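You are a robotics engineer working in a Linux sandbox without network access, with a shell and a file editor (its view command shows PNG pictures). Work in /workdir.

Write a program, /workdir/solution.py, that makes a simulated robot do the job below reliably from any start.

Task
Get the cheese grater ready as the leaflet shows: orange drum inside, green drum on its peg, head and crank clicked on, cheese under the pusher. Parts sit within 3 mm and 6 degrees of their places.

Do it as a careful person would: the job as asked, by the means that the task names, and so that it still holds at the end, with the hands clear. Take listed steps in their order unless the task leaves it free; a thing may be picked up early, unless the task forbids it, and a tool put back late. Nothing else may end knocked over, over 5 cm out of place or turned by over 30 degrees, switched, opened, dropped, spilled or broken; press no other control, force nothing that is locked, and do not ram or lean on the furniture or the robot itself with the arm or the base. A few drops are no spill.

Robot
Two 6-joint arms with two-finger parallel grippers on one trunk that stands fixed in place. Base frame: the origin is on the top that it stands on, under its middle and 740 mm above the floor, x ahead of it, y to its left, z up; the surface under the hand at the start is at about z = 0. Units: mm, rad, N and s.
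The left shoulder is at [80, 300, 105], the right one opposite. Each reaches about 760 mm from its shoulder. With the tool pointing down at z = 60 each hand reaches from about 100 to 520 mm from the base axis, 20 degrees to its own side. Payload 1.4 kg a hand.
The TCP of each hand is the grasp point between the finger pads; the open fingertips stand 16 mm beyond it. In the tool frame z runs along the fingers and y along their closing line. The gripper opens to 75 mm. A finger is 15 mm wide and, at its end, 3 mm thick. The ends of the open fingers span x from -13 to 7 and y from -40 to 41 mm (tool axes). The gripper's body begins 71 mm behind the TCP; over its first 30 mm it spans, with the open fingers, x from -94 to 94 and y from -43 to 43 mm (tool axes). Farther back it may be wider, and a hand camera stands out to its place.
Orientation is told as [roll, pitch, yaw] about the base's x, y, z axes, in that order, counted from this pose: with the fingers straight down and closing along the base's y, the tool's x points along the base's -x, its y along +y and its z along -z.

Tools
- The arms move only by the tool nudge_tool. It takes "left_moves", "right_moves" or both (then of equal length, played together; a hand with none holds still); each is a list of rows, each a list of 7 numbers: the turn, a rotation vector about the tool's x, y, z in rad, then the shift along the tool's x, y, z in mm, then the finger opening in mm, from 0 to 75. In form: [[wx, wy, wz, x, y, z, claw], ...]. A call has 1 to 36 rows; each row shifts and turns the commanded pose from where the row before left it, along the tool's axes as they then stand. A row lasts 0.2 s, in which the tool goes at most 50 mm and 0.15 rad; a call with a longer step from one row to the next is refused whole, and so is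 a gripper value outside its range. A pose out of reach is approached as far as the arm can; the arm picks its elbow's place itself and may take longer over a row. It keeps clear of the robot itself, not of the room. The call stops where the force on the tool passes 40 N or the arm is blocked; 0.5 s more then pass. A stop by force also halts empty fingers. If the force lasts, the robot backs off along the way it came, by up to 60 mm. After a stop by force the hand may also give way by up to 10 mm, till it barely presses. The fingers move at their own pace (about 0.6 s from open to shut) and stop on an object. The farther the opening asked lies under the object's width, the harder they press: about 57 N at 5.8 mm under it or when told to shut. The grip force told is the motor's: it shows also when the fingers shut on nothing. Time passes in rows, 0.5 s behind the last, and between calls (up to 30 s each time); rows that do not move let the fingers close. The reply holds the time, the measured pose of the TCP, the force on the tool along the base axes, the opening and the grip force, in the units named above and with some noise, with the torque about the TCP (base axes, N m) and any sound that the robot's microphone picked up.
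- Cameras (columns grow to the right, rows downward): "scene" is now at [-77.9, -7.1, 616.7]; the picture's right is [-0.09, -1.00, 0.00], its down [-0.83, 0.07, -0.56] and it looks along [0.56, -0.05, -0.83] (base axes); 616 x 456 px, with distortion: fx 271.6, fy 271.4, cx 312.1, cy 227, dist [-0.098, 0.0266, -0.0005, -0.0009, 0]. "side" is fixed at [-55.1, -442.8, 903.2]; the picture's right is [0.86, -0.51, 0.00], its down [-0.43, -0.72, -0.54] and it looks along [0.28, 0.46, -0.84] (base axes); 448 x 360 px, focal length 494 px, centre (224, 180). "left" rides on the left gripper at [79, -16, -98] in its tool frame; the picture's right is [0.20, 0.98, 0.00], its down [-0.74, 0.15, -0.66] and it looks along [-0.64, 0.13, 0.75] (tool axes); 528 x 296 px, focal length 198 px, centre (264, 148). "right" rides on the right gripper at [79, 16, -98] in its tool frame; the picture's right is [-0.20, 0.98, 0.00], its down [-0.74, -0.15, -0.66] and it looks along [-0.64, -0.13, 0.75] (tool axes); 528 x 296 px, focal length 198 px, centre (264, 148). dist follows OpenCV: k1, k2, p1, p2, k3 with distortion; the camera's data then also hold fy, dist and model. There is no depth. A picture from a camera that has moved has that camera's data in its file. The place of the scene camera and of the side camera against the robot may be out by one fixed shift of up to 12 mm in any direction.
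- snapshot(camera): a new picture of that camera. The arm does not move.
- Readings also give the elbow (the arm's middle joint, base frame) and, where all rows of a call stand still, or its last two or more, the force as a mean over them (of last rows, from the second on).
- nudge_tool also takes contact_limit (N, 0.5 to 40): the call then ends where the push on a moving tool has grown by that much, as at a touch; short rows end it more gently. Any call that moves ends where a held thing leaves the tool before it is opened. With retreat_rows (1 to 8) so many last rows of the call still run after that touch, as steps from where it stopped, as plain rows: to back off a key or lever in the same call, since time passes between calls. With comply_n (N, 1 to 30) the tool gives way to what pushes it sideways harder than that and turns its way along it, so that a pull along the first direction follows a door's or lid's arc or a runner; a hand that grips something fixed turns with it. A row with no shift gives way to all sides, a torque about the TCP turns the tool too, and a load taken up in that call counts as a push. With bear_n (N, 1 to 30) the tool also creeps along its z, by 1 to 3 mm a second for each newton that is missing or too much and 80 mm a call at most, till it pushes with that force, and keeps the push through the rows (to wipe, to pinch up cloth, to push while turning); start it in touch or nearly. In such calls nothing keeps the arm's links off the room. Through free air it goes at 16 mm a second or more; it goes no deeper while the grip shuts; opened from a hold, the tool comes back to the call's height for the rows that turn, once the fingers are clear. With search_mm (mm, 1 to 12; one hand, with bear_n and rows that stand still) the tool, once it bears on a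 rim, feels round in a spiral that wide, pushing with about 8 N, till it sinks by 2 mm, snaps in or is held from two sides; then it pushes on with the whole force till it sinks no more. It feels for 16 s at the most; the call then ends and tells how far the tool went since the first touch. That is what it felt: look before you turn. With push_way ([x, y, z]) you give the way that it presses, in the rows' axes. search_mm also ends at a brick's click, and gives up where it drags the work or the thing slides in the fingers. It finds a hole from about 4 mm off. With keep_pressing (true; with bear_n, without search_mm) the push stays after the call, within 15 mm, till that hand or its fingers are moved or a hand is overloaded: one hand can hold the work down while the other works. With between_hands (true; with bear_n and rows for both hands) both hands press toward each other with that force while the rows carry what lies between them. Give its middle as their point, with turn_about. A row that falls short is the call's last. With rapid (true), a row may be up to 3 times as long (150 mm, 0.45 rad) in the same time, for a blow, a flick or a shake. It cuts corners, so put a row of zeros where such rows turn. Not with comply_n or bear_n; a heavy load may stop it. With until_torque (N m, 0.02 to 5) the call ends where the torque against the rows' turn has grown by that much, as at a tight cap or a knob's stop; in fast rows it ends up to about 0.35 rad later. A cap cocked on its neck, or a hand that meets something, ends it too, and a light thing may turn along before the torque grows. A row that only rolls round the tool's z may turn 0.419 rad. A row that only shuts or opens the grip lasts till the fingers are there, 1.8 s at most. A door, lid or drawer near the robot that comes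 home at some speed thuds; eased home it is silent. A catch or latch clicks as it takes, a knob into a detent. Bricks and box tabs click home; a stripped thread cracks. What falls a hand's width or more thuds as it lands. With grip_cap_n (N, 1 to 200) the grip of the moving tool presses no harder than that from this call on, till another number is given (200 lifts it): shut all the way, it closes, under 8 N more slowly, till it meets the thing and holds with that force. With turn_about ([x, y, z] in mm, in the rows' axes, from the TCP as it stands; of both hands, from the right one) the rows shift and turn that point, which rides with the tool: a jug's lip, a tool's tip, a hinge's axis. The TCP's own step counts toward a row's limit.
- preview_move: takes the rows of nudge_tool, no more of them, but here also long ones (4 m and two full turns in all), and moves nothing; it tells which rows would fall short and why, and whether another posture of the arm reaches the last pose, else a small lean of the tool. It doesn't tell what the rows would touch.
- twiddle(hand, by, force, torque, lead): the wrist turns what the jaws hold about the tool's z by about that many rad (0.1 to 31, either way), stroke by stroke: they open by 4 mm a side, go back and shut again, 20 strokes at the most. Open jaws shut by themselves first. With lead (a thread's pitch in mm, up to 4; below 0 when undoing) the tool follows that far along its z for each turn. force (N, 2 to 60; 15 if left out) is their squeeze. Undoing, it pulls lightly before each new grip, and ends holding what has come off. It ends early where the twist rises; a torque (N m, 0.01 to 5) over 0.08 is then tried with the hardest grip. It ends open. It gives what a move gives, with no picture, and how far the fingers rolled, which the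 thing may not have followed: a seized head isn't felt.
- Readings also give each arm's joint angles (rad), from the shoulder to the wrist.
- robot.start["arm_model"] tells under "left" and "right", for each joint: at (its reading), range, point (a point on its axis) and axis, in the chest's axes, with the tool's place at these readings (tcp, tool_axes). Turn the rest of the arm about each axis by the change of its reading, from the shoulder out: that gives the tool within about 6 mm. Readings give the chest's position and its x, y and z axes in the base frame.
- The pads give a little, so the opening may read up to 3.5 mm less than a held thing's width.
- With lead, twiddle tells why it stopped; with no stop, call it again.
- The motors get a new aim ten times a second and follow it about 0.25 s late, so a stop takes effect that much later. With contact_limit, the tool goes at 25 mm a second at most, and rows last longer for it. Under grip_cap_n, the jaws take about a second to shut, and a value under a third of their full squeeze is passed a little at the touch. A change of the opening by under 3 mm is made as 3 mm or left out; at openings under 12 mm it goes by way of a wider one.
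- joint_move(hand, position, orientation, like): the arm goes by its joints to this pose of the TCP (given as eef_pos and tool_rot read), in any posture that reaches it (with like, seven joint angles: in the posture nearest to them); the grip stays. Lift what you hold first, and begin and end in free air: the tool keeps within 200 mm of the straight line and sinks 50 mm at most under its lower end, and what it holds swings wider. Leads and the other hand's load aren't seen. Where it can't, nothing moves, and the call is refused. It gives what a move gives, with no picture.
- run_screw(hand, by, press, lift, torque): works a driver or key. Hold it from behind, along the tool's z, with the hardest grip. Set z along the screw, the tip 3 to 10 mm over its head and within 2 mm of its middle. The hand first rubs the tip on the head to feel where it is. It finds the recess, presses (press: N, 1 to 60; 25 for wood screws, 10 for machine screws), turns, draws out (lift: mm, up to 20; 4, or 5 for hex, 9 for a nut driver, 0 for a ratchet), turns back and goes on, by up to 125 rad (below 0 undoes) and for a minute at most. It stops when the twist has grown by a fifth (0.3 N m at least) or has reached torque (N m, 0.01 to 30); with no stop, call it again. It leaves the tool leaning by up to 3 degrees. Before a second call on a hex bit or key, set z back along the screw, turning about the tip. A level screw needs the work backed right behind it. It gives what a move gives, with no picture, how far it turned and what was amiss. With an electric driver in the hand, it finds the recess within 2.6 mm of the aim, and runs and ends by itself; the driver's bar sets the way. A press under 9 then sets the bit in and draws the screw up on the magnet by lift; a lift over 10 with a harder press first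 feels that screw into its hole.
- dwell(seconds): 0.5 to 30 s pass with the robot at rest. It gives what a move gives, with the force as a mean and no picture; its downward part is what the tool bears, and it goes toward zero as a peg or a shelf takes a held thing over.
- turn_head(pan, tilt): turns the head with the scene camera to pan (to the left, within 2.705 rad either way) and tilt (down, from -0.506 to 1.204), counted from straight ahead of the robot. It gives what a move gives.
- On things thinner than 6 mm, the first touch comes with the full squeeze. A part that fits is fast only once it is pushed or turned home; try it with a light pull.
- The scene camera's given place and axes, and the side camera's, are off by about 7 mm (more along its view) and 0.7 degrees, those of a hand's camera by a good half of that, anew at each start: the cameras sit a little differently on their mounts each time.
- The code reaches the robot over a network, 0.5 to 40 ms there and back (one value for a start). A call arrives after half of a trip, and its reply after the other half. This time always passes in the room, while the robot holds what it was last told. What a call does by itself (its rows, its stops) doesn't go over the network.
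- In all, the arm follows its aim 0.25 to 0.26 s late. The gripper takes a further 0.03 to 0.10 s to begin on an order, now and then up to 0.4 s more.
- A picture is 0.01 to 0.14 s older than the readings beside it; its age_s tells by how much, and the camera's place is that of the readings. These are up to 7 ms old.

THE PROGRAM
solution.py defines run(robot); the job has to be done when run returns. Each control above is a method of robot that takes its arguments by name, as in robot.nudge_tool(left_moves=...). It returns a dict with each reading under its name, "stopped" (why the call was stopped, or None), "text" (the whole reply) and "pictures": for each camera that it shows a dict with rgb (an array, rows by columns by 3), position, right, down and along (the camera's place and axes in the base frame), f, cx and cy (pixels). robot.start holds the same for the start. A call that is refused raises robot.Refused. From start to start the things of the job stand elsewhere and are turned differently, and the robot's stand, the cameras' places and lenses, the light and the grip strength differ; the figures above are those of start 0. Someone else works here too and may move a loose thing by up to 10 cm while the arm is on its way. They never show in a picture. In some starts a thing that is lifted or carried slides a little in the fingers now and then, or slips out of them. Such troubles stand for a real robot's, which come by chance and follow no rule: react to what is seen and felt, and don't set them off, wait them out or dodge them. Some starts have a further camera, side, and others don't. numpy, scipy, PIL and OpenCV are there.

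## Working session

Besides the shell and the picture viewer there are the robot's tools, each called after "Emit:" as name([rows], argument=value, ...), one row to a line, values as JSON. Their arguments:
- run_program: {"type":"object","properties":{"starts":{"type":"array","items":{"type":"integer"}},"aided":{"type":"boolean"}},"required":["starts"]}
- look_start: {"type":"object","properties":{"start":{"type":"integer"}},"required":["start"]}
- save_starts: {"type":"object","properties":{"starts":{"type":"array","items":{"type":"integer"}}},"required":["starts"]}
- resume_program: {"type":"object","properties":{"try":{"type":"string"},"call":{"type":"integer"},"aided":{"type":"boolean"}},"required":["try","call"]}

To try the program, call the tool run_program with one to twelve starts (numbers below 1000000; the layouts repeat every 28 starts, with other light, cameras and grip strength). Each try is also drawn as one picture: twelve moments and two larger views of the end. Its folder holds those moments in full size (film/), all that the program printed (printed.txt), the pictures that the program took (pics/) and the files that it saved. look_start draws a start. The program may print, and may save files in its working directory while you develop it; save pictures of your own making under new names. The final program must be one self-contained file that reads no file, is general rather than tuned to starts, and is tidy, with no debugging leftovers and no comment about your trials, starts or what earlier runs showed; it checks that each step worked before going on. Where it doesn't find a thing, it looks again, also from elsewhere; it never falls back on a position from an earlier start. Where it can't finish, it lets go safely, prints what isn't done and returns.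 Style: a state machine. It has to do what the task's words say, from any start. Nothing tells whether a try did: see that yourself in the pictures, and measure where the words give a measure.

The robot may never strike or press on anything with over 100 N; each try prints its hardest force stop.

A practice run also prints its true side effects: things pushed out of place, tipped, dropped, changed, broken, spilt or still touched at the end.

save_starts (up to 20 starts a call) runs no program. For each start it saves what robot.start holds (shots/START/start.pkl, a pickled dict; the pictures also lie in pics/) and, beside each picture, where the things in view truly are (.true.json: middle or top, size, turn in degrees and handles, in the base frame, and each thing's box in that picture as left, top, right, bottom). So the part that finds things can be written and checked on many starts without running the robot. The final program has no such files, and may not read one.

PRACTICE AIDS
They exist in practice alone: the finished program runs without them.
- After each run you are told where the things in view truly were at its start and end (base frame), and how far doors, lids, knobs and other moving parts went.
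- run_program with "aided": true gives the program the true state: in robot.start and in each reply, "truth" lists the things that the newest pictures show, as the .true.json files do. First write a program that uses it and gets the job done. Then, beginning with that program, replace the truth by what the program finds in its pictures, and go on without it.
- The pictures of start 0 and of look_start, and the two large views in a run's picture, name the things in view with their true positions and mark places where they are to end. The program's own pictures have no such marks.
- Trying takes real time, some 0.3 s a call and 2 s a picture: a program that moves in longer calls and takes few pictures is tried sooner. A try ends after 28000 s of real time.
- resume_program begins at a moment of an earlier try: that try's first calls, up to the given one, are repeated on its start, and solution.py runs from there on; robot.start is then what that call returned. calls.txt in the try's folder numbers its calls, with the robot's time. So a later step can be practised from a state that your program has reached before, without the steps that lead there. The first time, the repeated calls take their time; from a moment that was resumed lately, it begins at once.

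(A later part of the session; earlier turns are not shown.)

```bash
cd /workdir; wc -l p/*; cat p/00_head* p/10_geometry* p/20_shapes*
```

```text
    21 p/00_head.py
   182 p/10_geometry.py
   368 p/20_shapes.py
   129 p/30_body.py
   105 p/40_pictures.py
   282 p/45_world.py
   170 p/50_finding.py
   149 p/60_space.py
   293 p/65_plans.py
   309 p/70_skills.py
   150 p/80_job.py
     2 p/90_run.py
  2160 total
"""Sets up the rotary cheese grater with two arms.

The parts' shapes are fitted to the camera pictures, together with the arms' own errors. A planner picks hands, grips and
paths, and a state machine works through the leaflet's steps, looking at the result of each before it goes on.
Units are mm, rad and N; a pose is a 4 x 4 matrix.
"""

import math
from collections import namedtuple
from contextlib import suppress
from copy import copy, deepcopy
from functools import lru_cache
from itertools import islice
from operator import attrgetter

import cv2
import numpy as np
from scipy import ndimage
from scipy.sparse.csgraph import dijkstra
from scipy.spatial.transform import Rotation

# ---------------------------------------------------------------- geometry

X, Y, Z = np.eye(3)
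SAME = np.eye(4)
DEG = math.pi / 180


def norm(v):
    return np.sqrt(np.einsum("...i,...i", v, v))


def cross(a, b):
    a, b = np.asarray(a), np.asarray(b)
    return a.take((1, 2, 0), -1) * b.take((2, 0, 1), -1) - a.take((2, 0, 1), -1) * b.take((1, 2, 0), -1)


def unit(v):
    v = np.asarray(v, float)
    return v / (norm(v)[..., None] + 1e-12)


def shift(*offset):
    offset = np.asarray(offset if len(offset) == 3 else offset[0], float)
    T = np.tile(SAME, offset.shape[:-1] + (1, 1))
    T[..., :3, 3] = offset
    return T


def turn(axis, angle):
    """Turn (or array of turns) about the x, y or z axis."""
    i = ("xyz".index(axis) + 1) % 3
    j = (i + 1) % 3
    T = np.tile(SAME, np.shape(angle) + (1, 1))
    T[..., i, i] = T[..., j, j] = np.cos(angle)
    T[..., j, i] = np.sin(angle)
    T[..., i, j] = -T[..., j, i]
    return T


def all_round(n):
    return turn("z", np.arange(n) * 2 * math.pi / n)


def inv(T):
    return np.linalg.inv(T)


def apply(T, points):
    """Points (3 or n x 3) taken through a pose or through each of an array of poses."""
    points = np.asarray(points, float)
    if points.ndim == 1:
        return T[..., :3, :3] @ points + T[..., :3, 3]
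    return points @ np.swapaxes(T[..., :3, :3], -1, -2) + T[..., None, :3, 3]


def from_step(step):
    """Pose of a rotation vector and a shift."""
    T = shift(step[3:])
    T[:3, :3] = cv2.Rodrigues(np.array(step[:3], float))[0]
    return T


def to_step(T):
    return np.concatenate([Rotation.from_matrix(T[..., :3, :3]).as_rotvec(), T[..., :3, 3]], axis=-1)


def aligning(a, b):
    """The least turn that takes direction a to direction b."""
    return from_step([*(unit(cross(a, b)) * angle_between(a, b)), 0, 0, 0])


def angle_between(a, b):
    return np.arctan2(norm(cross(a, b)), np.sum(np.multiply(a, b), axis=-1))


def about(point, T):
    return shift(point) @ T @ shift(-np.asarray(point))


def twists(T):
    """Rows: how space moves (spin, speed at the origin) for unit turns about and shifts along the axes of T."""
    rows = np.zeros((6, 6))
    rows[:3, :3] = rows[3:, 3:] = T[:3, :3].T
    rows[:3, 3:] = cross(T[:3, 3], T[:3, :3].T)
    return rows


def spread(angle, distance):
    return np.repeat([angle, distance], 3).astype(float)


def heading(T):
    return math.atan2(T[1, 0], T[0, 0])


def wrap(angle):
    return (angle + math.pi) % (2 * math.pi) - math.pi


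def grid(*axes):
    return np.stack(np.meshgrid(*axes, indexing="ij"), axis=-1).reshape(-1, len(axes)).astype(float)


# ---------------------------------------------------------------- arm kinematics

HANDS = ("left", "right")
OTHER = {"left": "right", "right": "left"}
SIDE = {"left": 1.0, "right": -1.0}
BASE = {hand: shift(60, 300 * side, 0) for hand, side in SIDE.items()}
TOOL_DOWN = turn("y", math.pi)
SHOULDER, UPPER_ARM, FOREARM, WRIST_LINK, WRIST_TO_TCP = (20, 0, 105), 264, (245, 0, 60), 74, (44, 0, 166.3)
JOINT_AXES = (2, 1, 1, 1, 0, 2)
JOINT_LOW = np.array([-2.583, -1.535, 0.42, -1.535, -1.44, -2.059])
JOINT_HIGH = np.array([2.583, 2.059, 3.054, 1.535, 1.44, 2.059])
JOINT_LEVERS = np.array([400, 450, 400, 220, 170, 90])


def joints_from_reading(hand, angles):
    s = SIDE[hand]
    return np.array([-s * angles[0], angles[1], angles[3], angles[4], s * (angles[5] - math.pi / 2), s * angles[6]])


def link_frames(hand, q):
    """Frames of turret, upper arm, forearm, wrist link, wrist housing and tool."""
    turret = BASE[hand] @ turn("z", q[..., 0])
    upper = turret @ shift(SHOULDER) @ turn("y", q[..., 1])
    fore = upper @ shift(0, 0, UPPER_ARM) @ turn("y", q[..., 2] - math.pi / 2)
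    link = fore @ shift(FOREARM) @ turn("y", q[..., 3] - math.pi / 2)
    housing = link @ shift(0, 0, -WRIST_LINK) @ turn("x", q[..., 4])
    tool = housing @ turn("z", q[..., 5]) @ (TOOL_DOWN @ shift(WRIST_TO_TCP))
    return turret, upper, fore, link, housing, tool


def forward(hand, q):
    return link_frames(hand, q)[-1]


def joint_twists(hand, q):
    frames = link_frames(hand, q)
    return np.array([twists(frames[min(j, 4)])[axis] for j, axis in enumerate(JOINT_AXES)])


def joint_torques(hand, q, force, point):
    """What a force at a point does at each joint, in N m."""
    return joint_twists(hand, q) @ np.r_[cross(point, force), force] / 1000


def joint_room(q):
    return np.minimum(q - JOINT_LOW, JOINT_HIGH - q).min(axis=-1)


def joint_distance(a, b):
    """About how far the arm's parts travel between two postures."""
    return norm((a - b) * JOINT_LEVERS)


def inverse(hand, T):
    """Joint angles for tool poses; joint_room of them is negative where a pose is out of reach."""
    wrist = apply(T, -np.array(WRIST_TO_TCP)) - BASE[hand][:3, 3]
    yaw = np.arctan2(wrist[..., 1], wrist[..., 0])
    M = turn("z", -yaw) @ T @ TOOL_DOWN
    pitch, roll = np.arctan2(M[..., 0, 2], M[..., 2, 2]), np.arctan2(M[..., 1, 0], M[..., 1, 1])
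    lean = np.arcsin(np.clip(-M[..., 1, 2], -1, 1))
    out = np.hypot(wrist[..., 0], wrist[..., 1]) - SHOULDER[0] + WRIST_LINK * np.sin(pitch)
    up = wrist[..., 2] - SHOULDER[2] + WRIST_LINK * np.cos(pitch)
    fore = norm(FOREARM)
    bend = np.arccos(np.clip((out ** 2 + up ** 2 - UPPER_ARM ** 2 - fore ** 2) / (2 * UPPER_ARM * fore), -1, 1))
    shoulder = np.arctan2(out, up) - np.arctan2(fore * np.sin(bend), UPPER_ARM + fore * np.cos(bend))
    elbow = bend + math.atan2(FOREARM[2], FOREARM[0])
    return np.stack([yaw, shoulder, elbow, wrap(pitch + math.pi - shoulder - elbow), lean, roll], axis=-1)


def own_weight_torques(hand, q):
    masses = ((1, 1.2, (0, 0, 130)), (2, 1.0, (120, 0, 50)), (3, 0.45, (0, 0, -50)), (4, 0.4, (0, 0, 0)),
              (5, 0.7, (-35, 0, -95)))
    frames, axes, total = link_frames(hand, q), joint_twists(hand, q), np.zeros(6)
    for link, kg, centre in masses:
        weight = -9.81 * kg * Z
        total[:link + 1] += axes[:link + 1] @ np.r_[cross(apply(frames[link], centre), weight), weight] / 1000
    return total


# ---------------------------------------------------------------- shapes

RED, GREEN, ORANGE, YELLOW, WHITE, GREY, WOOD, BEECH, PAPER, BLACK = range(10)


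def circle(radius, z, n=32):
    return apply(all_round(n), (radius, 0, z))


def rectangle(length, width, z, corner=0.0):
    arc = np.linspace(0, 1, 6 if corner else 1)
    return np.array([(sx * (length / 2 - corner) + corner * math.cos(a), sy * (width / 2 - corner) + corner * math.sin(a), z)
                     for k, (sx, sy) in enumerate(((1, 1), (-1, 1), (-1, -1), (1, -1))) for a in (k + arc) * math.pi / 2])


def lathe(profile, colour, T=SAME, n=32):
    return [apply(T, circle(r, z, n)) for r, z in profile], colour


def stack(profile, colour, T=SAME, corner=0.0):
    return [apply(T, rectangle(a, b, z, corner)) for a, b, z in profile], colour


def block(length, width, low, high, radius, colour):
    """A box with rounded edges."""
    insets, rises = np.array([2, 0.6, 0]) * radius, np.array([0, 0.3, 1]) * radius
    profile = zip(np.r_[insets, insets[::-1]], np.r_[low + rises, high - rises[::-1]])
    return stack([(length - inset, width - inset, z) for inset, z in profile], colour, corner=radius)


class Mesh:
    """Solids, each lofted through a list of rings, with the edges that can show in a picture."""

    def __init__(self, *lofts):
        vertices, faces, colours = [], [], []
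        for rings, colour in lofts:
            n, first, looped = len(rings[0]), len(vertices), np.allclose(rings[0], rings[-1])
            bands = colour if isinstance(colour, list) else [colour] * (len(rings) - 1)
            count = len(rings) - looped
            vertices += list(np.concatenate(rings[:count]))
            for k, band in enumerate(bands):
                low, high = first + k * n, first + (k + 1) % count * n
                for i in range(n):
                    j = (i + 1) % n
                    faces += [(low + i, low + j, high + j), (low + i, high + j, high + i)]
                    colours += [band, band]
            last = len(vertices) - n
            for i in range(1, 1 if looped else n - 1):
                faces += [(first, first + i + 1, first + i), (last, last + i, last + i + 1)]
                colours += [bands[0], bands[-1]]
        self.vertices, self.faces, self.colours = np.array(vertices), np.array(faces), np.array(colours)
        self.corners = self.vertices[self.faces]
        spans = cross(self.corners[:, 1] - self.corners[:, 0], self.corners[:, 2] - self.corners[:, 0])
        self.areas, self.normals = norm(spans) / 2, unit(spans)
        self.offsets = (self.normals * self.corners[:, 0]).sum(1)
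        owner = {(f[i], f[(i + 1) % 3]): k for k, f in enumerate(faces) for i in range(3)}
        edges = np.array([(a, b, k, owner[b, a]) for (a, b), k in owner.items() if a < b])
        bend = (self.normals[edges[:, 2]] * self.normals[edges[:, 3]]).sum(1)
        painted = self.colours[edges[:, 2]] != self.colours[edges[:, 3]]
        keep = (bend < 0.999) | painted
        self.edges, self.sharp = edges[keep], ((bend < 0.5) | painted)[keep]
        self.half = np.ptp(self.vertices, axis=0) / 2
        self.centre = self.vertices.min(0) + self.half
        self.radius = norm(self.vertices - self.centre).max()

    def facing(self, eye):
        return self.normals @ eye > self.offsets

    def edge_samples(self, eye, spacing):
        """Points along the outlines and creases seen from eye, their directions and faces, and which are outline."""
        front = self.facing(eye)
        f0, f1 = front[self.edges[:, 2]], front[self.edges[:, 3]]
        use = (f0 != f1) | (f0 & self.sharp)
        edges = np.where(f0[use, None], self.edges[use], self.edges[use][:, [1, 0, 3, 2]])
        a, b = self.vertices[edges[:, 0]], self.vertices[edges[:, 1]]
        arcs = angle_between(a - eye, b - eye) + 1e-9
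        ends = np.cumsum(arcs)
        marks = np.arange(spacing / 2, arcs.sum() - 1e-6, spacing)
        k = np.searchsorted(ends, marks)
        points = b[k] + (a - b)[k] * ((ends[k] - marks) / arcs[k])[:, None]
        return points, unit(b - a)[k], edges[k, 2], (f0 != f1)[use][k]

    def surface_samples(self, n):
        """Points spread evenly over the surface, and their faces."""
        faces = np.searchsorted(np.cumsum(self.areas), (np.arange(n) + 0.5) / n * self.areas.sum())
        shares = np.random.default_rng(0).dirichlet(np.ones(3), n)
        return (self.corners[faces] * shares[:, :, None]).sum(1), faces

    def hides(self, eye, points):
        """Which points lie behind the mesh as seen from eye."""
        rays, middle = points - eye, self.centre - eye
        near = (norm(cross(unit(rays), middle)) < self.radius) & (norm(rays) > norm(middle) - self.radius)
        if near.any():
            a, b, c = np.swapaxes(self.corners[self.facing(eye)] - eye, 0, 1)
            planes = np.stack([cross(b, c), cross(c, a), cross(a, b)])
            shares = np.float32(planes / ((planes[0] * a).sum(1)[:, None] - 1e-9)) @ np.float32(rays[near].T)
            near[near] = ((shares.min(0) > 0) & (shares.sum(0) > 1 + 1.2 / norm(rays[near]))).any(0)
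        return near


class Prism:
    """Obstacle: an upright rounded rectangle that may taper or be hollow."""

    def __init__(self, length, width, low, high, T=SAME, corner=0.0, taper=0.0, wall=0.0):
        self.pose = T @ shift(0, 0, (low + high) / 2)
        self.half = np.array([length / 2 - corner, width / 2 - corner, (high - low) / 2])
        self.corner, self.taper, self.wall = corner, taper, wall

    def distance(self, T, points):
        x, y, z = apply(inv(T @ self.pose), points).T
        side = self.beyond(abs(x) - self.half[0], abs(y) - self.half[1]) - self.corner
        side -= self.taper * np.clip(z, -self.half[2], self.half[2])
        if self.wall:
            side = abs(side + self.wall / 2) - self.wall / 2
        return self.beyond(side, abs(z) - self.half[2])

    @staticmethod
    def beyond(a, b):
        return np.where((a > 0) & (b > 0), np.sqrt(a * a + b * b), np.maximum(a, b))


def cylinder(radius, low, high, T=SAME, **more):
    return Prism(2 * radius, 2 * radius, low, high, T, radius, **more)


# ---------------------------------------------------------------- the robot's own shape

OPEN = 75.0
CAMERA = {hand: shift(78.66, -16.29 * s, -97.9 - 0.5 * s) @ turn("z", (90 - 11.71 * s) * DEG) @ turn("x", -41.05 * DEG)
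          for hand, s in SIDE.items()}
# A finger's sections along the tool's z: z, least x, most x, thickness, set-back of its inner face.
FINGER = np.array([(-73, -90.5, 6, 18.4, 5), (-61, -90.5, 6, 18.4, 5), (-55, -67.8, 6.8, 21.1, 2.8), (-40, -49, 8.2, 15.2, 1.4),
                   (-20, -33.1, 8, 7.4, 0.6), (0, -14.2, 7.5, 4.4, -0.7), (16, -2.8, 4.7, 3, 0.2)])


@lru_cache(maxsize=64)
def gripper_mesh(opening):
    fingers = [([rectangle(b - a, t, z) + ((a + b) / 2, s * ((opening + t) / 2 + back), 0) for z, a, b, t, back in FINGER], BLACK)
               for s in (1, -1)]
    return Mesh(*fingers, stack([(92, 86, -92), (92, 86, -70)], BLACK, shift(-44, 0, 0)),
                lathe([(33, -195), (33, -92)], BLACK, shift(-44, 0, 0), 12))


def ball_row(a, b, n):
    return np.linspace(a, b, n)


def finger_balls():
    balls = []
    for z, n in ((14, 2), (7, 3), (-1, 3), (-11, 3), (-22, 4), (-35, 4), (-49, 4), (-66, 5)):
        low, high, thick, back = (np.interp(z, FINGER[:, 0], FINGER[:, k]) for k in range(1, 5))
        r = thick / 2
        balls += [(x, back + r, z, r + (14 - z) / 25) for x in np.linspace(low + r, high - r, n)]
    return np.array(balls)


FINGER_BALLS = finger_balls()
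PALM_BALLS = np.vstack([np.c_[grid((-78, -44, -10), (-30, 0, 30), (-85,)), np.full(9, 19)],
                        ball_row((-44, 0, -120, 38), (-44, 0, -180, 38), 3)])
ARM_BALLS = {1: np.vstack([(0, -12, 5, 52), (0, 12, 5, 52), ball_row((0, 0, 60, 42), (0, 0, 200, 42), 4), (0, 0, 258, 52)]),
             2: np.vstack([ball_row((70, 0, 60, 38), (240, 0, 60, 42), 5), (15, 0, 52, 52)]),
             3: np.array([(40, 0, -38, 38), (66, 0, -70, 44)], float)}
TRUNK_BALLS = np.vstack([(0, 0, 20, 66), (0, 0, 60, 62), ball_row((-8, 0, 110, 32), (-170, 0, 560, 32), 12),
                         *[(60, 300 * s, z, 48) for s in (1, -1) for z in (15, 55)]])
ARM_FOOT = Prism(88, 218, 0, 65)


def hand_balls(hand, opening):
    """Balls (x, y, z, radius) that cover the gripper and its camera, in the tool's frame, for one or many openings."""
    camera = ball_row((0, 0, -128, 18), (*apply(CAMERA[hand], (0, 0, -10)), 21), 4)
    balls = np.vstack([FINGER_BALLS, FINGER_BALLS * (1, -1, 1, 1), PALM_BALLS, camera])
    sides = np.repeat([0.5, -0.5, 0], [len(FINGER_BALLS), len(FINGER_BALLS), len(PALM_BALLS) + len(camera)])
    return balls + np.multiply.outer(opening, np.outer(sides, (0, 1, 0, 0)))


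def robot_balls(hand, q, in_tool):
    """Centres and radii of the balls that cover an arm; those of the upper arm come first, those in the tool last."""
    frames = link_frames(hand, q)
    groups = {**ARM_BALLS, 5: in_tool}
    return (np.concatenate([apply(frames[link], balls[..., :3]) for link, balls in groups.items()], axis=-2),
            np.concatenate([balls[(0,) * (balls.ndim - 2)][:, 3] for balls in groups.values()]))


# ---------------------------------------------------------------- the grater's parts

Grip = namedtuple("Grip", "pose width opening cost")


def grips(point, closing, width, tilts, way=-Z, pad=6.0, gap=11.0, cost=0.0):
    """Tool poses that pinch a part at a point: coming along `way`, tilted about the closing line, either way round."""
    found = []
    for y in (unit(closing), -unit(closing)):
        T = shift(point)
        T[:3, :3] = np.column_stack([unit(cross(y, way)), y, cross(unit(cross(y, way)), y)])
        found += [Grip(T @ turn("y", tilt * DEG) @ shift(0, 0, -pad), width, min(OPEN, width + 2 * gap),
                       cost + 0.4 * min(1, (tilt / 90) ** 2)) for tilt in tilts]
    return found


class Shape:
    """A part as cameras and planner know it: its twins (turns that leave it the same), rests and grips."""

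    def __init__(self, mesh, prisms, twins=SAME[None], rests=(SAME,), holds=(), weight=0.0, solid=None, squeeze=200):
        self.mesh, self.solid, self.prisms, self.twins, self.weight = mesh, solid or mesh, prisms, twins, weight
        self.squeeze = squeeze
        self.round = len(twins) > 4 and np.allclose(twins[:, 2, 2], 1)
        self.rests = [self.laid(R) for R in rests]
        self.points = self.spread(np.vstack([mesh.vertices, mesh.surface_samples(300)[0]]), 48)
        self.grips = []
        for grip in filter(self.fits, holds):
            if all(abs(twins @ grip.pose - other.pose).max((1, 2)).min() > 0.01 for other in self.grips):
                self.grips.append(grip)

    def laid(self, R):
        """The part turned by R, its middle over the origin and its lowest point on z = 0."""
        return shift(*-apply(R, self.mesh.centre)[:2], -apply(R, self.mesh.vertices)[:, 2].min()) @ R

    def spread(self, points, n):
        chosen, gaps = [], norm(points - self.mesh.centre)
        for _ in range(n):
            chosen.append(points[gaps.argmax()])
            gaps = np.minimum(gaps, norm(points - chosen[-1]))
        return np.array(chosen)

    def fits(self, grip):
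        balls = hand_balls("left", grip.opening)
        return (self.distance(SAME, apply(grip.pose, balls[:, :3])) - balls[:, 3]).min() > 3

    def distance(self, T, points):
        return np.min([prism.distance(T, points) for prism in self.prisms], axis=0)

    def twin_near(self, T, other):
        """Of the poses that look the same as T, the one nearest to another pose."""
        if self.round:
            D = inv(T) @ other
            return T @ turn("z", math.atan2(D[1, 0] - D[0, 1], D[0, 0] + D[1, 1]))
        twins = T @ self.twins
        return twins[(twins[:, :3, :3] * other[:3, :3]).sum((1, 2)).argmax()]

    def mismatch(self, T, other):
        """How far the middle is off and by what angle the part is turned."""
        return (norm(apply(T, self.mesh.centre) - apply(other, self.mesh.centre)),
                norm(to_step(inv(self.twin_near(T, other)) @ other)[:3]))


BOARD_TOP, PLATE_TOP, POST_TOP, HOPPER_TOP = 12.0, 17.5, 85.4, 141.0
POST, PEG, RING = shift(40.1, -35.3, 0), shift(35.2, 53.1, 0), shift(-48.3, -35.4, 0)
HOPPER, BARREL = shift(7.2, 0, 0), shift(0, 0, 59.2) @ turn("y", math.pi / 2)


def stand_shape():
    mesh = Mesh(stack([(200, 180, 0), (200, 180, PLATE_TOP - 2), (196, 176, PLATE_TOP)], RED, corner=25),
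                lathe([(29.6, PLATE_TOP + 0.05), (24.1, POST_TOP)], RED, POST),
                stack([(29.5, 17.6, POST_TOP + 0.05), (29.5, 17.6, 108)], WHITE, POST),
                lathe([(22.5, PLATE_TOP + 0.05), (22.5, 32.5), (18.5, 40.5)], WHITE, PEG))
    prisms = [Prism(200, 180, 0, PLATE_TOP + 2, corner=25), cylinder(27.5, 0, POST_TOP, POST, taper=-0.081),
              Prism(30, 18, POST_TOP, 108, POST), cylinder(22.5, 0, 40.5, PEG)]
    holds = [grip for off, tilt in grid(np.arange(-75, 91, 15) * DEG, (-15, 0, 15))
             for grip in grips(apply(POST, 72 * Z), apply(turn("z", off), POST[:3, 3]), 51, [tilt], gap=12,
                               cost=12 * math.sin(off) ** 2 + abs(tilt) / 5)]
    return Shape(mesh, prisms, holds=holds, weight=13.0)


def head_shape():
    def saddle(length, width, z=None, side=1):
        ys = np.linspace(-width / 2, width / 2, 7)
        return np.array([(7.2 + s * length / 2, s * y, 59.2 + side * math.sqrt(31.8 ** 2 - y * y) if z is None else z)
                         for s in (1, -1) for y in ys])

    hopper = [saddle(51.1, 44.9), saddle(51.1, 44.9, HOPPER_TOP), saddle(46.1, 39.9, HOPPER_TOP), saddle(46.1, 39.9)]
    foot = [saddle(44, 33.7, 0), saddle(44, 33.7, side=-1), saddle(31, 19, side=-1), saddle(31, 19, 0)]
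    barrel = [(8.3, 43), (8.3, 38), (27.9, 38), (27.9, -40), (30, -43), (32, -43), (32, 43), (8.3, 43)]
    mesh = Mesh((hopper + hopper[:1], RED), (foot + foot[:1], RED), lathe(barrel, RED, BARREL))
    prisms = [Prism(44, 34, 0, 40, HOPPER), cylinder(32, -43, 43, BARREL), Prism(51.1, 44.9, 80, HOPPER_TOP, HOPPER, wall=2.5)]
    tilts = range(-100, 101, 10)
    holds = grips((7.2, 0, 120), Y, 44.9, tilts, pad=2) + grips((7.2, 0, 120), X, 51.1, tilts, pad=2)
    holds += grips((7.2, 0, 104), Y, 44.9, (-110, -90, -70, 70, 90, 110), cost=1)
    holds += grips((7.2, 0, 14), Y, 35, (-150, -130, -110, -90, -70, 70, 90, 110, 130, 150), cost=1)
    holds += [grip for s in (1, -1) for grip in grips((25 * s, 0, 59.2), Y, 64, range(-60, 61, 20), -s * X, cost=2)]
    holds += grips((7.2, 0, 12), X, 45, (-150, -130, -110, 110, 130, 150), cost=1)
    rests = [SAME, turn("y", 90 * DEG), turn("y", -90 * DEG), turn("x", 87 * DEG), turn("x", -87 * DEG), turn("x", math.pi)]
    return Shape(mesh, prisms, rests=rests, holds=holds, weight=1.5)


def drum_shape(colour):
    profile = [(24, 85), (24, 15.5), (24, 0), (29.1, 0), (29.1, 15.5), (27.3, 15.5), (27.3, 89.3), (27.6, 92.3), (25, 95), (7.6, 95),
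               (7.6, 105.3)]
    mesh = Mesh(lathe(profile, [GREY] + [colour] * 4 + [GREY] + [colour] * 4),
                lathe([(5.7, 105.35), (5.7, 119.6), (4.3, 121)], WHITE, n=12))
    tilts = range(-100, 101, 10)
    holds = grips((0, 0, 76), Y, 54.4, tilts) + grips((0, 0, 55), Y, 54.4, tilts)
    if colour == ORANGE:
        holds += grips((0, 0, 3), Y, 58, (-65, -58, -52, -45, 45, 52, 58, 65), Z, pad=8, cost=0.3)
    return Shape(mesh, [cylinder(28.5, 0, 92.6), cylinder(7.8, 92.6, 121)], all_round(24), [SAME, turn("x", 91 * DEG)],
                 holds, weight=0.9)


def cup_shape():
    mesh = Mesh(lathe([(35.8, 0), (44.5, 58), (41.7, 58), (33, 3)], WHITE))
    prisms = [cylinder(40.2, 0, 58, taper=0.15, wall=3), cylinder(36, 0, 3)]
    holds = grips((41.2, 0, 45), (1, 0, -0.15), 4.5, range(-75, 76, 15), gap=13)
    return Shape(mesh, prisms, all_round(24), [SAME, turn("x", 81.4 * DEG), turn("x", math.pi)], holds, weight=0.5,
                 solid=Mesh(lathe([(35.8, 0), (44.5, 58)], WHITE)))


def pusher_shape():
    mesh = Mesh(block(43.2, 37.8, 0.3, 60, 1.5, WHITE), block(52, 46, 51, 64, 3.3, WHITE))
    tilts = range(-100, 101, 10)
    holds = grips((0, 0, 58), Y, 46, tilts, pad=4) + grips((0, 0, 58), X, 52, tilts, pad=4)
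    for y, width, way in ((X, 42.8, Y), (Y, 37.8, X), (Z, 64, Y)):
        holds += grips((0, 0, 32), y, width, range(-180, 180, 15), way, gap=7, cost=1)
    rests = [SAME, turn("x", 85.5 * DEG), turn("y", 85 * DEG), turn("x", math.pi)]
    return Shape(mesh, [Prism(43, 38, 0, 53), Prism(52, 46, 53, 64)], all_round(2), rests, holds, weight=0.5)


def crank_shape():
    knob = shift(65.3, 0, 0)
    mesh = Mesh(lathe([(13, 0), (13, 19.3)], WHITE, n=24), stack([(66, 16.9, 0), (66, 16.9, 6.9)], WHITE, shift(42, 0, 0)),
                lathe([(7.8, 6.95), (10.8, 12), (10.8, 41), (7.8, 46)], RED, knob, 16))
    prisms = [cylinder(13, 0, 19.3), Prism(75, 17, 0, 7, shift(37.5, 0, 0)), cylinder(11, 0, 46, knob)]
    holds = [grip for T in all_round(12)[:6] for grip in grips((0, 0, 11.5), T[:3, 1], 26, range(-48, 49, 12), pad=9)]
    knob_hidden = [grip.pose[0, 0] < 0 and abs(grip.pose[0, 1]) > 0.1 for grip in holds]
    holds = [grip._replace(cost=grip.cost + 5 * hidden) for grip, hidden in zip(holds, knob_hidden)]
    holds += [grip for y in (X, Y) for grip in grips((65.3, 0, 28), y, 21.6, range(-135, 136, 15), pad=9, cost=1.0)]
    return Shape(mesh, prisms, rests=[SAME, turn("x", 90 * DEG), turn("x", -90 * DEG)], holds=holds, weight=0.3)


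def cheese_shape():
    twins = np.tile(SAME, (24, 1, 1))
    twins[:, :3, :3] = Rotation.create_group("O").as_matrix()
    return Shape(Mesh(block(36, 36, 0, 36, 2, YELLOW)), [Prism(36, 36, 0, 36)], about((0, 0, 18), twins),
                 holds=grips((0, 0, 31), Y, 36, range(-60, 61, 10), pad=10), weight=0.5, squeeze=3)


def leaflet_shape():
    slope = shift(0, -96, 2) @ turn("x", 60 * DEG) @ shift(0, 156, 0)
    return Shape(Mesh(stack([(422, 313, -3), (422, 313, 0)], PAPER, slope)), [Prism(440, 330, -170, 8, slope)],
                 solid=Mesh(stack([(420, 190, 0), (420, 190, 1)], PAPER)))


def board_shape():
    rim = [(680, 240, 6), (720, 280, 6), (720, 280, BOARD_TOP), (680, 240, BOARD_TOP), (680, 240, 6)]
    return Shape(Mesh(stack([(720, 280, 0), (720, 280, BOARD_TOP)], BEECH)), [Prism(720, 280, -20, BOARD_TOP)], all_round(2),
                 solid=Mesh(stack(rim, BEECH)))


SHAPES = {"stand": stand_shape(), "green drum": drum_shape(GREEN), "board": board_shape(), "orange drum": drum_shape(ORANGE),
          "head": head_shape(), "cheese": cheese_shape(), "leaflet": leaflet_shape(), "cup": cup_shape(),
          "crank": crank_shape(), "pusher": pusher_shape()}
SCENERY = ("board", "leaflet")
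# Turns after which a part looks the same from afar, but not from close by.
LOOKALIKES = {"pusher": [turn("z", 90 * DEG)]}

# Where each part belongs, in the leaflet's order: on which part, its pose there, the way out (in that part's axes), its
# own point that goes in first, how far it slides in, from how much farther out it comes straight, how far short of its
# place it is let go, how far short it may be left, the push that seats it, and how well it has to be aimed.
Seat = namedtuple("Seat", "host pose out tip depth lead short near push slack")
SEATS = {"cup": Seat("stand", RING @ shift(0, 0, 18), Z, (0, 0, 0), 8, 25, 0, 3.5, 3, 1.5),
         "green drum": Seat("stand", PEG @ shift(0, 0, 18), Z, (0, 0, 0), 23, 25, 0, 3.5, 6, 1.5),
         "head": Seat("stand", POST @ shift(0, 0, POST_TOP) @ inv(HOPPER), Z, (7.2, 0, 0), 23, 25, 0, 3, 30, 1.0),
         "orange drum": Seat("head", BARREL @ shift(0, 0, -59), -X, (0, 0, 92.6), 77, 45, 0, 7, 4, 1.5),
         "crank": Seat("head", BARREL @ shift(0, 0, 47.2), X, (0, 0, 0), 16, 25, 0, 3, 28, 1.0),
         "cheese": Seat("head", HOPPER @ shift(-0.6, 0, 84.5), Z, (0, 0, 0), 56.5, 25, 40.5, 12, 0, 1.2),
         "pusher": Seat("head", HOPPER @ shift(0, 0, 120.5), Z, (0, 0, 0), 20.5, 25, 3, 3.5, 0, 1.0)}
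# The parts that click on, each with the part that has to be held against the push.
CLICK_ON = {"head": None, "crank": "orange drum"}
```

```bash
cd /workdir; cat p/30_body* p/40_pictures*
```

```text
# ---------------------------------------------------------------- driving the arms

STIFFNESS = np.array([80.0, 80, 80, 10, 10, 10])
# How far friction makes each joint trail its aim, and how that grows with each N m that it bears.
FRICTION_LAG, LAG_PER_TORQUE = np.array([(3.9, 4.2, 4.2, 10, 7.3, 5.9), (1.2, 1.33, 1.0, 0, 6, 6)]) / 1000
FORCE_STEP = 2.0
Posture = namedtuple("Posture", "q way width torque")


class Trouble(Exception):
    """A step did not go as planned."""


class Stopped(Trouble):
    """The robot cut a move short."""


class NoWay(Trouble):
    """The planner sees no way to do something."""


class Arm:
    """One arm's readings, and what it has been told: joint angles, opening, and the force it is to exert."""

    def __init__(self, hand, reading):
        self.hand, self.way, self.trim = hand, np.zeros(6), np.zeros(6)
        self.force, self.force_now, self.force_at = np.zeros(3), np.zeros(3), np.zeros(3)
        self.read(reading)
        self.aim, self.goal, self.claw, self.adrift = self.q, self.q, min(OPEN, self.width), False

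    def read(self, reading):
        tool = shift(reading[self.hand + "_eef_pos"])
        tool[:3, :3] = Rotation.from_euler("xyz", reading[self.hand + "_tool_rot"]).as_matrix() @ TOOL_DOWN[:3, :3]
        by_pose, by_joints = inverse(self.hand, tool), joints_from_reading(self.hand, reading[self.hand + "_joint angles"])
        self.q = by_joints + 0.7 * np.clip(by_pose - by_joints, -0.004, 0.004)
        self.width = reading[self.hand + "_grip_width"]

    def load(self, q):
        return joint_torques(self.hand, q, self.force_now, apply(forward(self.hand, q), self.force_at))

    def posture(self):
        return Posture(self.q, self.way, self.width, own_weight_torques(self.hand, self.q) - self.load(self.q))

    def find_aim(self):
        """A stop under load leaves the robot's aim somewhere off the reading. In free air the arm shows where it is."""
        resting = self.q + self.way * FRICTION_LAG + self.load(self.q) / STIFFNESS
        if self.adrift and joint_distance(self.aim, resting) > 14:
            self.aim, self.goal, self.trim = resting, self.q, np.zeros(6)

    def row_to(self, before, q):
        """The row that brings the soft joints to q against friction and load."""
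        self.goal, self.way = q, np.clip(self.way + (q - before) / 0.003, -1, 1)
        missing = self.force - self.force_now
        self.force_now = self.force_now + unit(missing) * min(norm(missing), FORCE_STEP)
        lag = FRICTION_LAG + LAG_PER_TORQUE * abs(own_weight_torques(self.hand, q) - self.load(q))
        aim = q + self.way * lag + self.load(q) / STIFFNESS + self.trim
        aim = np.clip(aim, JOINT_LOW + 0.012, JOINT_HIGH - 0.012)
        while True:
            step = to_step(inv(forward(self.hand, self.aim)) @ forward(self.hand, aim))
            if norm(step[:3]) < 0.149 and norm(step[3:]) < 49.5:
                self.aim = aim
                return [*map(float, step), float(self.claw)]
            aim = aim + 0.1 * (self.aim - aim)


def paced(hand, corners, speed=1.0):
    """Joint angles, one set a row, along straight lines through the corners, starting and ending gently."""
    fine = np.vstack([np.linspace(a, b, 16)[:-1] for a, b in zip(corners, corners[1:])] + [corners[-1]])
    tools = forward(hand, fine)
    steps = to_step(inv(tools[:-1]) @ tools[1:])
    rows = np.max([norm(steps[:, :3]) / 0.125, norm(steps[:, 3:]) / 38, abs(np.diff(fine, axis=0)).max(1) / 0.18], axis=0)
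    along = np.r_[0, np.cumsum(rows + 1e-9)] / speed
    n = int(along[-1] + 3) if along[-1] > 0.4 else 1
    pace = np.minimum(np.minimum(np.arange(1, n + 1), np.arange(n, 0, -1)), 3)
    marks = np.cumsum(pace) / pace.sum() * along[-1]
    return np.column_stack([np.interp(marks, along, column) for column in fine.T])


class Body:
    """The robot's controls."""

    def __init__(self, robot):
        self.robot, self.heard = robot, ""
        self.arms = {hand: Arm(hand, robot.start) for hand in HANDS}
        self.gains = {camera: balancing_gains(data["rgb"]) for camera, data in robot.start["pictures"].items()}
        self.fixed_cameras = [camera for camera in self.gains if camera not in HANDS]

    def postures(self):
        return {hand: arm.posture() for hand, arm in self.arms.items()}

    def send(self, rows, **options):
        self.heard = ""
        try:
            reply = self.robot.nudge_tool(**{hand + "_moves": moves for hand, moves in rows.items()}, **options)
        except self.robot.Refused as refusal:
            raise Trouble(f"a move was refused: {refusal}") from None
        self.heard, stop = str(reply.get("heard")), reply["stopped"]
        for hand, arm in self.arms.items():
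            arm.read(reply)
            if reply["stopped"] or any(key.startswith(hand) and "reach" in key for key in reply):
                if not stop and joint_distance(arm.q, arm.goal) > 20:
                    stop = f"the {hand} arm fell short"
                arm.aim, arm.goal, arm.force_now, arm.adrift = arm.q, arm.q, np.zeros(3), True
        if stop:
            raise Stopped(stop)

    def play(self, paths):
        """Runs the arms through their lists of joint angles together, while their forces build up, and rests for a row."""
        ramps = {hand: [arm.goal] * math.ceil(norm(arm.force - arm.force_now) / FORCE_STEP - 0.01) for hand, arm in self.arms.items()}
        n = max(map(len, [*paths.values(), *ramps.values()])) + 1
        paths = {hand: path for hand, path in {**ramps, **paths}.items() if len(path)}
        paths = {hand: np.vstack([self.arms[hand].q, path, *[path[-1]] * (n - len(path))]) for hand, path in paths.items()}
        for first in range(0, n, 36):
            self.send({hand: [self.arms[hand].row_to(*path[k:k + 2]) for k in range(first, min(n, first + 36))]
                       for hand, path in paths.items()})

    def set_claw(self, hand, opening, squeeze=200):
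        self.arms[hand].claw = float(opening)
        self.send({hand: [[0, 0, 0, 0, 0, 0, float(opening)]] * 3}, grip_cap_n=squeeze)

    def pictures(self, cameras):
        postures = self.postures()
        pictures = [Picture(camera, self.robot.snapshot(camera=camera)["pictures"][camera], self.gains[camera], postures)
                    for camera in cameras]
        for hand, arm in self.arms.items():
            arm.q = postures[hand].q
        return pictures


# ---------------------------------------------------------------- pictures

# For each colour: the mean and the spread of its red-green and green-blue shares.
HUES = np.array([(.43, .045, .15, .04), (-.13, .24, .08, .09), (.28, .18, .07, .05), (.17, .24, .05, .06), (.03, .04, .035, .035),
                 (.07, .08, .06, .05), (.085, .09, .04, .035), (.08, .09, .04, .035), (.03, .04, .035, .035),
                 (.02, .01, .05, .04)], np.float32)
GLARING_YELLOW, GLARING_WHITE = np.array((.06, .19, .045, .035), np.float32), 222


def chroma(rgb):
    return (rgb[..., :2] - rgb[..., 1:]) / (rgb[..., :1] + rgb[..., 1:2] + rgb[..., 2:] + 15)


def likeness(shares, hue):
    gap = (shares - hue[..., :2]) / hue[..., 2:]
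    return np.exp(-0.5 * (gap[..., 0] ** 2 + gap[..., 1] ** 2))


def balancing_gains(rgb):
    """Gains for a camera's three channels that give the wood in its picture the usual hue."""
    rgb = np.float32(rgb).reshape(-1, 3)
    wood = rgb[(likeness(chroma(rgb), HUES[WOOD]) > 0.35) & (rgb.sum(1) > 150)]
    if len(wood) < len(rgb) / 20:
        return np.ones(3, np.float32)
    return np.float32((0.427, 0.334, 0.239) / np.median(wood / wood.sum(1, keepdims=True), axis=0))


class Picture:
    """An undistorted, colour-balanced picture, with the camera's pose as read and the arms' postures at the time."""

    def __init__(self, camera, data, gains, postures):
        self.camera, self.postures, self.f = camera, postures, data["f"]
        self.centre = np.array([data["cx"], data["cy"]]) - 0.5
        self.lens = np.array([[self.f, 0, self.centre[0]], [0, self.f, self.centre[1]], [0, 0, 1]])
        self.rgb = np.float32(data["rgb"]) * gains
        if "dist" in data:
            bent = self.lens + np.diag([0, data["fy"] - self.f, 0])
            self.rgb = cv2.undistort(self.rgb, bent, np.array(data["dist"], float), None, self.lens)
        self.size = np.array(self.rgb.shape[1::-1])
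        self.given = shift(data["position"])
        self.given[:3, :3] = Rotation.from_matrix(np.column_stack([data["right"], data["down"], data["along"]])).as_matrix()
        if camera in HANDS:
            postures[camera] = postures[camera]._replace(q=inverse(camera, self.given @ inv(CAMERA[camera])))
        self.robot_depth, self.marked_from = None, SAME

    def pixels(self, points):
        return points[..., :2] / np.maximum(points[..., 2:], 1) * self.f + self.centre

    def paint(self, canvas, mesh, T, value, faces=True):
        """Fills the silhouette of a mesh whose pose in the camera's frame is T."""
        corners = apply(T, mesh.vertices)[mesh.faces[mesh.facing(inv(T)[:3, 3]) & faces]]
        for triangle in np.int32(self.pixels(corners[corners[..., 2].max(1) > 10]).round()):
            cv2.fillConvexPoly(canvas, triangle, value)

    def mark_robot(self, balls, radii, tool):
        """Notes for each pixel the depth from which the robot blocks the view; all is given in the camera's frame."""
        depth = np.full(self.rgb.shape[:2], 1e4, np.float32)
        across = unit(cross(balls, Y))
        rims = circle(1, 0, 12)[:, :2] @ np.stack([across, cross(across, unit(balls))], 1) * radii[:, None, None]
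        rims = np.int32(self.pixels(balls[:, None] + rims))
        for k in np.argsort(-balls[:, 2]):
            if balls[k, 2] > radii[k] / 2:
                cv2.fillConvexPoly(depth, rims[k], balls[k, 2])
        if self.camera in HANDS:
            self.paint(depth, gripper_mesh(self.postures[self.camera].width), tool, 140)
        self.robot_depth = cv2.erode(depth, np.ones((7, 7)))

    def shows(self, pixels, depth):
        u, v = np.clip(pixels.round(), 0, self.size - 1).astype(int).T
        return (depth > 10) & (pixels > 2).all(1) & (pixels < self.size - 3).all(1) & (depth < self.robot_depth[v, u])

    def colours_at(self, pixels):
        return cv2.remap(self.rgb, np.float32(pixels), None, cv2.INTER_LINEAR, borderMode=cv2.BORDER_REPLICATE)

    def colour_map(self, colour):
        """How much each pixel speaks for a colour. White and the board are told by their brightness too, and the leaflet
        by there being no wood to see where it stands."""
        shares, light = chroma(self.rgb), self.rgb.sum(-1)
        alike, wood = likeness(shares, HUES[colour]), likeness(shares, HUES[WOOD]) > 0.55
        if colour == YELLOW:
            alike = np.maximum(alike, likeness(shares, GLARING_YELLOW) * (light > 480))
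        elif colour == WHITE:
            alike = np.maximum(alike, self.rgb.min(-1) > GLARING_WHITE)
        light /= np.percentile(np.r_[light[wood], 300], 90)
        special = {WHITE: np.clip(2 * alike ** 2 * np.clip(light / 0.3 - 1, 0, 1) - 0.2, 0, 1), WOOD: wood,
                   BEECH: wood * np.clip((light - 0.75) / 0.4, -1, 1), PAPER: np.where(wood, -2, alike)}
        return np.float32(special.get(colour, np.clip(2 * alike - 0.2, 0, 1)))

    def find_edges(self, pixels, normals, colours, outline, reach):
        """How far along each outward normal the likeliest edge of that colour lies, and how clear it is (0 to 1)."""
        steps = np.arange(-reach - 3, reach + 4)
        line = pixels[:, None] + normals[:, None] * steps[:, None]
        profile = sum(self.colours_at(line + aside * normals[:, None, ::-1] * (1, -1)) for aside in (-1, 0, 1)) / 3
        shares, light = chroma(profile), np.log(profile.sum(-1) + 30)
        contrast = np.hypot(light[:, 4:-2] - light[:, 2:-4], 4 * norm(shares[:, 4:-2] - shares[:, 2:-4]))
        slope = norm(profile[:, 2:] - profile[:, :-2])
        alike = likeness(shares, HUES[colours, None])
        merit = contrast / (contrast + 0.25) * (slope[:, 2:-2] >= slope[:, 1:-3]) * (slope[:, 2:-2] > slope[:, 3:-1])
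        merit *= (0.1 + np.sqrt(alike[:, 1:-5])) * np.where(outline[:, None], 1.2 - 0.7 * alike[:, 5:-1], 1)
        i, k = np.arange(len(pixels)), (merit * np.exp(-(steps[3:-3] / reach) ** 2)).argmax(1)
        a, b, c = slope[i, k + 1], slope[i, k + 2], slope[i, k + 3]
        offset = steps[k + 3] + np.clip((a - c) / (2 * (a - 2 * b + c) - 1e-6), -0.5, 0.5)
        return offset, np.clip(2 * merit[i, k] - 0.1, 0, 1) * (contrast[i, k] > 0.08)
```

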